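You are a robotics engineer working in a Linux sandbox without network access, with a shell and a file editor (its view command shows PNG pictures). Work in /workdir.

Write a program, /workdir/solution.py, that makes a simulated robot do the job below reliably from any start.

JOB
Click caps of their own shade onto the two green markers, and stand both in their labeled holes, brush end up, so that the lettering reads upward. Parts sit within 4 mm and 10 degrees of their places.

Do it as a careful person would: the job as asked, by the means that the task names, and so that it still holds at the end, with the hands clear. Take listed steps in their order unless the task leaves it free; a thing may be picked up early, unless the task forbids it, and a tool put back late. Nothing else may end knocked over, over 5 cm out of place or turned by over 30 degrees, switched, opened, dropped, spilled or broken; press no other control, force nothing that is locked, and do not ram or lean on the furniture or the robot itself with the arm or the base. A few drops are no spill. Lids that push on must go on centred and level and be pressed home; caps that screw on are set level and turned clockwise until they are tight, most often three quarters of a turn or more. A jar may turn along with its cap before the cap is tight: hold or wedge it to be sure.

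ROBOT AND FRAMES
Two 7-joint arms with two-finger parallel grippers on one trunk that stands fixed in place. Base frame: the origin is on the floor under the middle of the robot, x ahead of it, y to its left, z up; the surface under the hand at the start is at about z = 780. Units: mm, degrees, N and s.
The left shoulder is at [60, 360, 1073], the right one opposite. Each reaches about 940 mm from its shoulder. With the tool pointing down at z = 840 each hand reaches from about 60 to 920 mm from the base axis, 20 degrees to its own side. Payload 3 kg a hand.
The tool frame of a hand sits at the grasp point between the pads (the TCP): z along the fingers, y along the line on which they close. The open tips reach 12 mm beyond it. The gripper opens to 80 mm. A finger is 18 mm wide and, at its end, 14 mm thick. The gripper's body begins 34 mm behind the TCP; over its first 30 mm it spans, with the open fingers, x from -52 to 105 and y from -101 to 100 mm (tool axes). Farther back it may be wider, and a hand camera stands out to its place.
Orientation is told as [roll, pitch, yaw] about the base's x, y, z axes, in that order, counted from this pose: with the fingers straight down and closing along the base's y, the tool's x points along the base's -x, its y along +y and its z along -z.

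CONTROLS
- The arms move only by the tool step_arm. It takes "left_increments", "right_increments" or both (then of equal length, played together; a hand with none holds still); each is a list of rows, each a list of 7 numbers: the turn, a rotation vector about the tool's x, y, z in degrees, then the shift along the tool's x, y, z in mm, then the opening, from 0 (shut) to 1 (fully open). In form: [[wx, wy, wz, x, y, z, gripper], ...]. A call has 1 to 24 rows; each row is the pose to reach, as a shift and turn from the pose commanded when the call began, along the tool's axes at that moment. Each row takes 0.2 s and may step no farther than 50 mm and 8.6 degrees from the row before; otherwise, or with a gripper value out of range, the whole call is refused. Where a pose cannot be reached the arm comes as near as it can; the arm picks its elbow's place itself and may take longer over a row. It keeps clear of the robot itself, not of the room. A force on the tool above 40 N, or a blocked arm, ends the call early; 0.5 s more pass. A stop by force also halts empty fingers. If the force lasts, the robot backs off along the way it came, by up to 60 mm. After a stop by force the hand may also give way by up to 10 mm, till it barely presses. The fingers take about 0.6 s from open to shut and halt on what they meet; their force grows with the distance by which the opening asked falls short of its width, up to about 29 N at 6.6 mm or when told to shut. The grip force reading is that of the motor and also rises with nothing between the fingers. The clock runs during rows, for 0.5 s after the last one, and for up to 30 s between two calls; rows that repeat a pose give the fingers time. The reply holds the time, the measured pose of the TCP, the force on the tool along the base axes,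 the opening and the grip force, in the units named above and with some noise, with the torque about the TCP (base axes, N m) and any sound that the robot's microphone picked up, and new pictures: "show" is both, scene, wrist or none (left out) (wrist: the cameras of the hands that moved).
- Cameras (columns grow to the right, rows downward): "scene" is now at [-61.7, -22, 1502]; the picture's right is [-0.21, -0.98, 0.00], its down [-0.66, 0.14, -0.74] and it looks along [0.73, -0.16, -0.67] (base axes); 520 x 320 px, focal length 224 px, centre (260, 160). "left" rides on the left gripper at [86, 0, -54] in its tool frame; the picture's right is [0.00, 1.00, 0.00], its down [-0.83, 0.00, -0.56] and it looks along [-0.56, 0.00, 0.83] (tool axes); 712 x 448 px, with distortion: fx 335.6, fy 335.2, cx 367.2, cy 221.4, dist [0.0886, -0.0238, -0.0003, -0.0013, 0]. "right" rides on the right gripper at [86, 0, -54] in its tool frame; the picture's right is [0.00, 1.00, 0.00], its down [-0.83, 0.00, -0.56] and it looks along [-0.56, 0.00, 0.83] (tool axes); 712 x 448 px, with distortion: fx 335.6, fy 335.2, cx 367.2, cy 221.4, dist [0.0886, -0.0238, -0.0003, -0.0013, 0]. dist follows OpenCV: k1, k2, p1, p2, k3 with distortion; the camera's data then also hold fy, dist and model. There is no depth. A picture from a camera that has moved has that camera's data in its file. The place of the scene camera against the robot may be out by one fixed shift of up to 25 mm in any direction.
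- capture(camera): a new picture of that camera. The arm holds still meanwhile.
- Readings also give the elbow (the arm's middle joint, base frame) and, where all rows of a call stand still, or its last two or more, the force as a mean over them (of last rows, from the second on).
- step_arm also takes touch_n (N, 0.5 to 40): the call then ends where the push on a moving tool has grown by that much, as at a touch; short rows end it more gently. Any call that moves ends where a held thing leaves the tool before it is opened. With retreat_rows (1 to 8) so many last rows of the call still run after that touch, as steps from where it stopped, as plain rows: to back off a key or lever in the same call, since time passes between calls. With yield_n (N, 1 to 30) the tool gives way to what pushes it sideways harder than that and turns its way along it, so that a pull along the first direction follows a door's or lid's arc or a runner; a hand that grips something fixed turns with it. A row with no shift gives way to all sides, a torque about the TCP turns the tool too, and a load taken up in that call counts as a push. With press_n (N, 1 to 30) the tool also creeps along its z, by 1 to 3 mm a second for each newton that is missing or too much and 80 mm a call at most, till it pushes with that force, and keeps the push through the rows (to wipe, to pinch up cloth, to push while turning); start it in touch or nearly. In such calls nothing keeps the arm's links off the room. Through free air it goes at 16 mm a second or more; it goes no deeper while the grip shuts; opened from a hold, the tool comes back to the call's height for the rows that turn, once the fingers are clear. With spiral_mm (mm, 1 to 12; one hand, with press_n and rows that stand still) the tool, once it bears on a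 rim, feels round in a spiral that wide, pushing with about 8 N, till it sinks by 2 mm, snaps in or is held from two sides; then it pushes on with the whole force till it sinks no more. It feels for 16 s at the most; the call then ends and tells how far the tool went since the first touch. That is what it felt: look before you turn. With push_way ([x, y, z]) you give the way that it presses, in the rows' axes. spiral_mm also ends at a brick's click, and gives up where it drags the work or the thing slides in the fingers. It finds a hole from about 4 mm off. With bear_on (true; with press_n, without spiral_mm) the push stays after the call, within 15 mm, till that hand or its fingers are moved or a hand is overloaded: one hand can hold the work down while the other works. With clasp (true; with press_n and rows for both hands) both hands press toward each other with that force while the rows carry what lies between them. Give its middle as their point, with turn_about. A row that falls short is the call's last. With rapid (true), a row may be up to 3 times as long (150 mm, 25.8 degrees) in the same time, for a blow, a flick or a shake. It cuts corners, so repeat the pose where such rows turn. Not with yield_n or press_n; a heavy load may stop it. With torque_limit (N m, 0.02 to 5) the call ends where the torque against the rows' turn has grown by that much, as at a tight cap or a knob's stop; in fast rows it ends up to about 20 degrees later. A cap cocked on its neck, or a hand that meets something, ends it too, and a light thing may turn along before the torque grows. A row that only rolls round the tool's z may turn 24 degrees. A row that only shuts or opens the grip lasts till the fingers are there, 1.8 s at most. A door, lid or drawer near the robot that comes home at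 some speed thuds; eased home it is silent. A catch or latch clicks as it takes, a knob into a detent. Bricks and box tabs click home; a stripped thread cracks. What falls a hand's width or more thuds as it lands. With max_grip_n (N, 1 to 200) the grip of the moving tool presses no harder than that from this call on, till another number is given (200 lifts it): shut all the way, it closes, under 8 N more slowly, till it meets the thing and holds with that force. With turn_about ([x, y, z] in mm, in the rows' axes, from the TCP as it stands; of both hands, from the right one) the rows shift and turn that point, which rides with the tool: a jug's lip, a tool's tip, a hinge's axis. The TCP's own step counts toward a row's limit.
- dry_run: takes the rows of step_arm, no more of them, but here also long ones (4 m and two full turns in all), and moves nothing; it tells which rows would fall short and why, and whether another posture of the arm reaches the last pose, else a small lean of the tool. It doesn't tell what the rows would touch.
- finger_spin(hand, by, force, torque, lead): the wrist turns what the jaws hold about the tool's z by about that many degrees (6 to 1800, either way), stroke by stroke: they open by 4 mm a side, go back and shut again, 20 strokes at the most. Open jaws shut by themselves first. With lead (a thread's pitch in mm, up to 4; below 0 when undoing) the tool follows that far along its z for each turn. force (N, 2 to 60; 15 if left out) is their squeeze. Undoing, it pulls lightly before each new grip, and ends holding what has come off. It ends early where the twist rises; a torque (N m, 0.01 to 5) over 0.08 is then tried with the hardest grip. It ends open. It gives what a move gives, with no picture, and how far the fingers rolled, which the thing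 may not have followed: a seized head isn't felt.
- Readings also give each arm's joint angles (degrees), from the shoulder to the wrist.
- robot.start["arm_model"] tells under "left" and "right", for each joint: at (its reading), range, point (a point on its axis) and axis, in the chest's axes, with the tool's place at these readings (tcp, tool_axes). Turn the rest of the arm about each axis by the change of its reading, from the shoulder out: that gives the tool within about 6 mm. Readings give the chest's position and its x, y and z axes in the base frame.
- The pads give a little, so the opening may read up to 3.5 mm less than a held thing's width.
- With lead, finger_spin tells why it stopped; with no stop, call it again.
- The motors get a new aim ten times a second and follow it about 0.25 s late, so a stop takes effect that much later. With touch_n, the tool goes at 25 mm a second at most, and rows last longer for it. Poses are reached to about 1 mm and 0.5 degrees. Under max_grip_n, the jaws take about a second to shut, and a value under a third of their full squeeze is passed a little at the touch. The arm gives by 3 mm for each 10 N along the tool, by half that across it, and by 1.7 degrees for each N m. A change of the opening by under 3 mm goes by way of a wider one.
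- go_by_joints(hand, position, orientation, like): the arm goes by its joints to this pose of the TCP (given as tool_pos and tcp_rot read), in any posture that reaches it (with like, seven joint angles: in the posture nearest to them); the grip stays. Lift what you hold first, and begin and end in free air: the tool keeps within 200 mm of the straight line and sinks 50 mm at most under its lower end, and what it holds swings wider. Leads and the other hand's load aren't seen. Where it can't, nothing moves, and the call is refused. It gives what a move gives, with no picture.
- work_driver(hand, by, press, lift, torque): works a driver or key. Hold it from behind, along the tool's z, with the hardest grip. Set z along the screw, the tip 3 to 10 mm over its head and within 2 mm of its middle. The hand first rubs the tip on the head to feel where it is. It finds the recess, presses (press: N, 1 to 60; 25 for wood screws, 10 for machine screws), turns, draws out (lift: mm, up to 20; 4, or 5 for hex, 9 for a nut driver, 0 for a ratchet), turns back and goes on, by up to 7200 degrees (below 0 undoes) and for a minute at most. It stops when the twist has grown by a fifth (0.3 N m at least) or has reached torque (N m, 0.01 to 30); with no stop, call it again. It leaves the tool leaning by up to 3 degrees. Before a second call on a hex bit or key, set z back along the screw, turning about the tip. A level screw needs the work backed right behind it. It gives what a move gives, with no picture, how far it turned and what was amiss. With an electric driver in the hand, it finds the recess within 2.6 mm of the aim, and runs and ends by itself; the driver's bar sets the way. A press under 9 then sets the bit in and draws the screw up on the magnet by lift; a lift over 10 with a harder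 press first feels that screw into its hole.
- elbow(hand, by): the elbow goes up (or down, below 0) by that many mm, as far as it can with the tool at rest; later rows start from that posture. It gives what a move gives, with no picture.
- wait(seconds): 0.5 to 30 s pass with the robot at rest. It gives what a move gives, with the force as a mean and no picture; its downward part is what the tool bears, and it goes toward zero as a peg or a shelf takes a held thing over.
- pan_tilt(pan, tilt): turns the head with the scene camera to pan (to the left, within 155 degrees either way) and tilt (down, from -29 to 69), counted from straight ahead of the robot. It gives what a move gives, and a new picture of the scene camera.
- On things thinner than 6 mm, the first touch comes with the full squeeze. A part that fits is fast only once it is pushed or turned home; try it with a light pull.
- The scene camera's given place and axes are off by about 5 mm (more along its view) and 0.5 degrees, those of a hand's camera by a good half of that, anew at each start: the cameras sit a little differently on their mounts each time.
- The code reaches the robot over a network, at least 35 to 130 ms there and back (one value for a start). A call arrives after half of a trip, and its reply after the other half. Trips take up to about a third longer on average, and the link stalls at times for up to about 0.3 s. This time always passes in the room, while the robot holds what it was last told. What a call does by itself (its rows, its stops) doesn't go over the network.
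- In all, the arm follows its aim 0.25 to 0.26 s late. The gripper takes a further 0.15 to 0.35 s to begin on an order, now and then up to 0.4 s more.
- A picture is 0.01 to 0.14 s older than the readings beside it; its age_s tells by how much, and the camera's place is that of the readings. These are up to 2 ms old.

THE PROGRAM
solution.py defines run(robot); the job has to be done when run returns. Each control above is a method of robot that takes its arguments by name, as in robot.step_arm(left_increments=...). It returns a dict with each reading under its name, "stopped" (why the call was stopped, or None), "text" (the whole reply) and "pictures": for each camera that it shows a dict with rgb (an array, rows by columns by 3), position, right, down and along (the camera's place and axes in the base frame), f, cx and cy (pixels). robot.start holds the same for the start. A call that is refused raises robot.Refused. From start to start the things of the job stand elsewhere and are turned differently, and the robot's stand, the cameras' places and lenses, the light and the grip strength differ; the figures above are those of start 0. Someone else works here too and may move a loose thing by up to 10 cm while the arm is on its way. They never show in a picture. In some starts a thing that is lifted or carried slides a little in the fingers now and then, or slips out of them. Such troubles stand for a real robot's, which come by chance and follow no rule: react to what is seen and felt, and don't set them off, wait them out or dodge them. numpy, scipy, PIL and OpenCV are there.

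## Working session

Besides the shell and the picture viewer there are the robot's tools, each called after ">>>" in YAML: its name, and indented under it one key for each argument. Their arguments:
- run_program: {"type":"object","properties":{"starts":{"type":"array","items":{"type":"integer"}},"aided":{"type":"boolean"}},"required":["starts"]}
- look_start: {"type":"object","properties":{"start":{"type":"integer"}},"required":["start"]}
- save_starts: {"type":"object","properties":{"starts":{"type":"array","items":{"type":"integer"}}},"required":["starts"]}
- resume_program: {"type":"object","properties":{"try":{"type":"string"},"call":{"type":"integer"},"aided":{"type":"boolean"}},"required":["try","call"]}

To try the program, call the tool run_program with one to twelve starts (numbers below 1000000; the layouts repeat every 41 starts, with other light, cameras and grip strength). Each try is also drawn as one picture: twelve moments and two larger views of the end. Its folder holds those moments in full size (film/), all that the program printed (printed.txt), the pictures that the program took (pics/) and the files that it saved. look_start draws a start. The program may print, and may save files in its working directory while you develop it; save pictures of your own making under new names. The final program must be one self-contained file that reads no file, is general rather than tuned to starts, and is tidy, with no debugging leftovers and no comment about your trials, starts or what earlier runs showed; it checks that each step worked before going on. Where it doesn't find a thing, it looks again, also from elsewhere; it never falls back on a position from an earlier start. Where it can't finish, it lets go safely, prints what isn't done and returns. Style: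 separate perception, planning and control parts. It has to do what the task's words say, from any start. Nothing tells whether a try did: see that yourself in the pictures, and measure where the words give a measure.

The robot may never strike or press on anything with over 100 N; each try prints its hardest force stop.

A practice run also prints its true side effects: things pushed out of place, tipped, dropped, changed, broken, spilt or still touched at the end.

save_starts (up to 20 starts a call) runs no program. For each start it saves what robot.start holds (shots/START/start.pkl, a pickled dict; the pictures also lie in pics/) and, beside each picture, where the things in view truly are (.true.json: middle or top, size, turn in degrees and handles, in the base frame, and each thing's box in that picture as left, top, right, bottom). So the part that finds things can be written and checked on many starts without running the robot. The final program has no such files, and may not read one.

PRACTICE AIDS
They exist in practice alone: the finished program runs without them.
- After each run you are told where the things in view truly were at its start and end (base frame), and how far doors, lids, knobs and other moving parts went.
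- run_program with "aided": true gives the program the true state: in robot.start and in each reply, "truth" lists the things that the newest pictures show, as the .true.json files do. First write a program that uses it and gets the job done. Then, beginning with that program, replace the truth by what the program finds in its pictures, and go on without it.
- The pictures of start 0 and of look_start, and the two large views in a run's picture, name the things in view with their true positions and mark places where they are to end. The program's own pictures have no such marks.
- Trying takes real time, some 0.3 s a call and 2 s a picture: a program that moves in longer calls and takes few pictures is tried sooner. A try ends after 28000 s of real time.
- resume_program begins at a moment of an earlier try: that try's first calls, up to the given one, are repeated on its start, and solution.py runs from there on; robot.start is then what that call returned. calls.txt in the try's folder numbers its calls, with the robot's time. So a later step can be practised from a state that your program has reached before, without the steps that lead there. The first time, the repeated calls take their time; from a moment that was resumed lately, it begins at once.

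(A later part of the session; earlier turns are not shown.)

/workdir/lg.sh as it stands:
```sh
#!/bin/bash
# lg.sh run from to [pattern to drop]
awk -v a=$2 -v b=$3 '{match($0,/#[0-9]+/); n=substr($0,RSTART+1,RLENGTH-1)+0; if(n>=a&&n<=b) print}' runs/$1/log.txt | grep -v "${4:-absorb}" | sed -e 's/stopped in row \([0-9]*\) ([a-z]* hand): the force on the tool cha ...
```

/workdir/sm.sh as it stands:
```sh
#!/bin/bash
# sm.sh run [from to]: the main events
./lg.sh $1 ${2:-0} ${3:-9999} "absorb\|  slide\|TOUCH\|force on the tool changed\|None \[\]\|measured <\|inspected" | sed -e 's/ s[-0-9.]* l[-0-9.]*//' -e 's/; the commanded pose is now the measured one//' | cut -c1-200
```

```bash
cd /workdir && ./sm.sh 023_start16 | grep -v "fit_held\|pull\|inspect_stand\| picked\|step_arm" | cut -c1-170
```

```text
[72s #27] pick left <dark marker [692.7 60.2 787.5] h157 c[1]>
[112s #44] pick right <dark cap [579.1 44. 797.5] h9 up-1.00 c[]>
[149s #63] click left
[207s #96] pushed -1/0 -1/0 -1/1 -0/0 -1/1 -0/0 -0/0 -1/1 1/1 -0/0 -0/1 -1/0 -1/1
[223s #105] lay_down left
[242s #115] pick right <light marker [ 584.4 -230.7 787.5] h52 c[]>
[279s #134] pick left <light cap [767.6 107.4 786.8] h159 c[]>
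[316s #153] click right
[330s #158] !! SETBACK in click something slipped out of the left hand
[335s #161] pick left <light cap [381.7 426.6 786.8] h157 c[]>
[370s #177] click right
[388s #184] !! SETBACK in measure_loads something slipped out of the left hand
[395s #187] pick left <light cap [435.8 14.4 797.5] h1 up-1.00 c[]>
[433s #204] click right
[433s #204] lay_down left
[450s #214] !! SETBACK in click the cap needs a new grip
[450s #214] pick left <light cap [469.9 111.4 798. ] h0 up0.79 c[]>
[487s #232] click right
[497s #236] !! SETBACK in click something slipped out of the left hand
[505s #239] pick left <light cap [503.3 230.6 786.8] h41 c[]>
[546s #257] click right
[592s #286] pushed -0/1 0/0 1/0 -1/1 0/0 -0/0 0/0 0/0 -0/0 0/0 -1/1 -3/1
[603s #293] pick left <light cap [737.2 -16.3 786.8] h117 c[]>
[642s #311] click right
[661s #318] !! SETBACK in click something slipped out of the left hand
[672s #323] pick left <light cap [500.8 179.7 786.8] h166 c[]>
[713s #340] click right
[759s #369] pushed -0/0 -0/0 0/0 -0/1 -1/1 -0/1 0/1 -0/1 -0/1 -0/1 0/1 -1/0 -2/0
[771s #376] lay_down right
[796s #389] pick left <light marker [469.9 111.4 786.8] h180 c[-1, 1]>
[836s #406] stand_up Plan
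[876s #426] pick left <dark marker [470.2 40.6 787.5] h-0 c[-1, 1]>
[913s #443] stand_up Plan
[949s #462] finish
[949s #462] END real 1229 cpu 161 undone []
```

```bash
cd /workdir && for r in 023_start16 023_start44 022_start16 022_start44 015_start16 019_start44; do echo "== $r"; grep -B2 -A6 "slipped out\|held thing left" runs/$r/log.txt | grep -v "fit_held" | cut -c1-250 | grep "slipped\|left the\|inspected\|thud\|go_by\|step_arm\|absorb" | cut -c1-230; done; sed -n 150,162p runs/023_start16/calls.txt | cut -c1-300
```

```text
== 023_start16
[330s #158] !! SETBACK in click something slipped out of the left hand
[335s #161]   absorb v161_left_survey <light cap [381.7 426.6 786.8] h157 up0.00 c[] s0.90 l0.00> missing []
[342s #164]   absorb v164_left_inspect <light cap [382.3 427.1 786.8] h157 up0.00 c[] s1.00 l0.00> missing []
[350s #168]   absorb v168_left_inspect <light cap [381.7 426.8 786.8] h-23 up0.00 c[] s1.00 l0.80> missing []
[350s #168]   inspected <light cap [381.8 427.1 787.2] h-23 up0.00 c[] s1.00 l1.62>
[364s #174]      step_arm left [382.3, 426.0, 801.4] F [-0.4, 0.1, -0.7] w 31.9 None []
[388s #184] !! SETBACK in measure_loads something slipped out of the left hand
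[395s #187]   absorb v187_left_survey <dark marker [470.4  40.6 787.5] h-0 up0.00 c[-1, 1] s0.87 l1.61> <light cap [435.8  14.4 797.5] h1 up-1.00 c[] s0.97 l0.00> missing []
[402s #190]   absorb v190_left_inspect <dark marker [470.2  40.6 787.5] h-0 up0.00 c[-1, 1] s0.92 l1.61> <light cap [436.   14.6 797.5] h90 up-1.00 c[] s1.00 l0.00> missing []
[415s #195]   absorb v195_left_inspect <light cap [433.8  14.9 797.5] h118 up1.00 c[] s0.99 l0.85> missing []
[415s #195]   inspected <light cap [434.9  14.7 797.8] h-169 up1.00 c[] s0.99 l1.52>
[428s #201]      step_arm left [435.5, 14.4, 812.6] F [0.3, 0.0, 0.0] w 31.9 None []
[497s #236] !! SETBACK in click something slipped out of the left hand
[505s #239]   absorb v239_left_survey <dark stand [609.8 161.5 826. ] h90 up0.00 c[] s0.95 l0.00> <light cap [503.3 230.6 786.8] h41 up0.00 c[] s0.98 l0.00> missing []
[512s #242]   absorb v242_left_inspect <light cap [503.3 230.5 786.8] h41 up0.00 c[] s1.00 l0.00> missing []
[523s #247]   absorb v247_left_inspect <light cap [503.3 230.9 786.8] h-139 up0.00 c[] s1.00 l0.81> missing []
[523s #247]   inspected <light cap [503.5 230.9 787. ] h-139 up0.00 c[] s1.00 l1.65>
[540s #254]      step_arm left [502.7, 229.9, 800.6] F [-0.5, 0.0, -1.6] w 31.9 None []
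[661s #318] !! SETBACK in click something slipped out of the left hand
[672s #323]   absorb v323_left_survey <dark marker [470.2  40.6 787.5] h-0 up0.00 c[-1, 1] s0.92 l1.61> <light cap [500.8 179.7 786.8] h166 up0.00 c[] s0.98 l0.00> missing []
[680s #326]   absorb v326_left_inspect <light cap [500.4 179.9 786.8] h167 up0.00 c[] s0.99 l0.00> missing []
[690s #330]   absorb v330_left_inspect <light cap [500.8 180.1 786.8] h-14 up0.00 c[] s0.93 l0.82> missing []
[690s #330]   inspected <light cap [500.3 180.1 787. ] h-14 up0.01 c[] s0.93 l1.28>
[708s #337]      step_arm left [498.7, 181.3, 800.9] F [0.1, -0.5, -0.5] w 32.1 None []
== 023_start44
[320s #152] !! SETBACK in measure_loads something slipped out of the left hand
[327s #155]   absorb v155_left_survey <dark marker [419.1  91.7 787.5] h-90 up0.00 c[-1, 1] s0.84 l3.08> <light cap [486.3  -7.2 786.8] h46 up0.00 c[] s0.98 l0.00> missing []
[334s #158]   absorb v158_left_inspect <light cap [487.   -7.3 786.8] h46 up0.00 c[] s0.99 l0.00> missing []
[345s #163]   absorb v163_left_inspect <light cap [486.5  -7.  786.8] h-134 up0.00 c[] s1.00 l0.81> missing []
[345s #163]   inspected <light cap [486.9  -6.9 787. ] h-134 up0.00 c[] s1.00 l1.64>
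[358s #169]      step_arm left [487.6, -7.3, 800.1] F [-0.2, 0.2, -0.7] w 31.9 None []
== 022_start16
[194s #80]      step_arm right [501.1, 1.2, 1178.2] F [0.5, -0.1, -0.2] w 0.2 stopped in row 7 (right hand): the held thing left the tool; the commanded pose is now the measured one ['heard: thud']
[194s #80] !! SETBACK in measure_loads something slipped out of the right hand
[206s #85]   absorb v085_right_survey <light cap [737.4 -16.2 786.8] h117 up0.00 c[] s0.98 l0.00> <dark cap [449.2   5.1 786.8] h131 up0.00 c[] s0.98 l0.00> missing []
[213s #88]   absorb v088_right_inspect <dark cap [448.6   4.9 786.8] h130 up0.00 c[] s1.00 l0.00> missing []
[224s #93]   absorb v093_right_inspect <dark cap [447.9   4.8 786.8] h-50 up0.00 c[] s1.00 l0.81> missing []
[224s #93]   inspected <dark cap [448.    5.1 787.2] h-50 up0.00 c[] s1.00 l1.67>
[240s #102]      step_arm right [447.9, 5.6, 799.1] F [0.5, -0.3, 0.6] w 32.1 None []
[461s #222]      step_arm left [498.7, 7.5, 947.6] F [0.4, 0.3, -0.3] w 0.0 stopped in row 10 (left hand): the held thing left the tool; the commanded pose is now the measured one ['heard: thud']
[461s #222] !! SETBACK in click something slipped out of the left hand
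[471s #227]   absorb v227_left_survey <dark marker [471.5  40.8 787.5] h0 up0.00 c[-1, 1] s0.88 l1.72> <light cap [499.  -44.5 786.8] h89 up0.00 c[] s0.97 l0.00> missing []
[478s #230]   absorb v230_left_inspect <light cap [738.4 -15.2 786.8] h119 up0.00 c[] s0.97 l0.00> missing []
[489s #235]   absorb v235_left_inspect <light cap [738.3 -14.9 786.8] h-60 up0.00 c[] s0.96 l0.82> missing []
[489s #235]   inspected <light cap [737.9 -14.6 787. ] h-61 up0.00 c[] s0.96 l1.66>
[502s #242]      step_arm left [737.9, -15.7, 798.3] F [-0.2, 0.2, 0.2] w 31.7 None []
== 022_start44
[148s #58]      step_arm right [539.8, 103.9, 936.5] F [0.2, 0.8, -0.5] w 0.0 None ['heard: thud']
[148s #58] !! SETBACK in click something slipped out of the right hand
[149s #59]      go_by_joints right [539.8, 103.9, 936.6] F [-0.1, -0.3, 0.2] w 0.0 stopped (right hand): the held thing left the tool; the commanded pose is now the measured one []
[149s #59] !! SETBACK in survey the right arm was stopped: stopped (right hand): the held thing left the tool; the commanded pose is now the measured one
[152s #61]   absorb v061_right_survey <light cap [738.6 127.7 786.8] h129 up0.00 c[] s0.97 l0.00> <dark cap [542.9 102.9 797.5] h3 up-1.00 c[] s0.94 l0.00> <light cap [689.8  -8.3 786.8] h116 up0.00 c[] s0.94 l0.00> missing []
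[166s #67]   absorb v067_right_inspect <dark cap [542.8 103.  797.5] h3 up-1.00 c[] s1.00 l0.00> <light cap [689.5  -8.4 786.8] h116 up0.00 c[] s0.93 l0.00> missing []
[177s #72]   absorb v072_right_inspect <dark cap [542.  102.8 797.5] h3 up-1.00 c[] s0.99 l0.66> missing []
[177s #72]   inspected <dark cap [542.4 102.9 798. ] h2 up-1.00 c[] s0.99 l1.38>
[189s #79]      step_arm right [542.5, 103.4, 813.6] F [0.5, -0.5, 1.0] w 31.9 None []
[457s #212]      go_by_joints left [546.3, 322.7, 995.6] F [-0.3, 0.7, 0.3] w 0.0 stopped (left hand): the held thing left the tool; the commanded pose is now the measured one ['heard: thud']
[457s #212] !! SETBACK in click something slipped out of the left hand
[459s #214]   absorb v214_left_survey <dark stand [559.7 212.6 826. ] h90 up0.00 c[] s0.95 l0.00> missing ['a light green cap']
[463s #216]   absorb v216_left_survey <dark stand [559.8 211.8 826. ] h90 up0.00 c[] s0.98 l0.00> missing ['a light green cap']
[470s #219]   absorb v219_right_survey missing ['a light green cap']
[476s #222]   absorb v222_left_survey missing ['a light green cap']
[484s #225]   absorb v225_right_survey missing ['a light green cap']
[491s #228]   absorb v228_left_survey <dark stand [559.8 211.8 826. ] h90 up0.00 c[] s0.98 l0.00> <dark marker [419.6  92.3 787.5] h-90 up0.00 c[-1, 1] s0.68 l2.82> missing ['a light green cap']
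== 015_start16
[197s #85]      step_arm right [603.0, -87.7, 974.6] F [0.2, -0.8, -0.1] w 0.2 stopped in row 10 (right hand): the held thing left the tool; the commanded pose is now the measured one ['heard: thud']
[197s #85] !! SETBACK in measure_loads something slipped out of the right hand
[205s #90]   absorb v090_right_survey <dark stand [610.3 161.7 826. ] h90 up0.00 c[] s0.98 l0.00> <dark cap [578.3 -57.1 786.8] h99 up0.00 c[] s0.64 l0.00> missing []
[214s #93]   absorb v093_right_inspect missing ['a dark green cap']
[220s #96]   absorb v096_right_survey <light marker [ 584.6 -230.7  787.5] h52 up0.00 c[] s0.86 l0.00> <light cap [738.2 -17.  786.8] h117 up0.00 c[] s0.93 l0.00> missing ['a dark green cap']
[229s #99]   absorb v099_left_survey <light cap [766.8 106.7 786.8] h159 up0.00 c[] s0.98 l0.00> <dark cap [573.6 -88.2 786.8] h76 up0.00 c[] s0.72 l0.00> missing []
== 019_start44
[116s #49]      go_by_joints left [615.0, 190.3, 985.0] F [-0.9, -0.3, 0.3] w 0.0 stopped (left hand): the held thing left the tool; the commanded pose is now the measured one ['heard: thud']
[116s #49] !! SETBACK in click something slipped out of the left hand
150 310.7 s step_arm
151 313.3 s step_arm
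152 314.9 s step_arm
153 316.4 s step_arm
154 320.6 s go_by_joints
155 322.0 s step_arm
156 325.5 s go_by_joints
157 328.1 s go_by_joints
158 329.9 s step_arm
159 333.8 s go_by_joints
160 335.4 s go_by_joints
161 335.5 s capture
162 340.0 s go_by_joints
```

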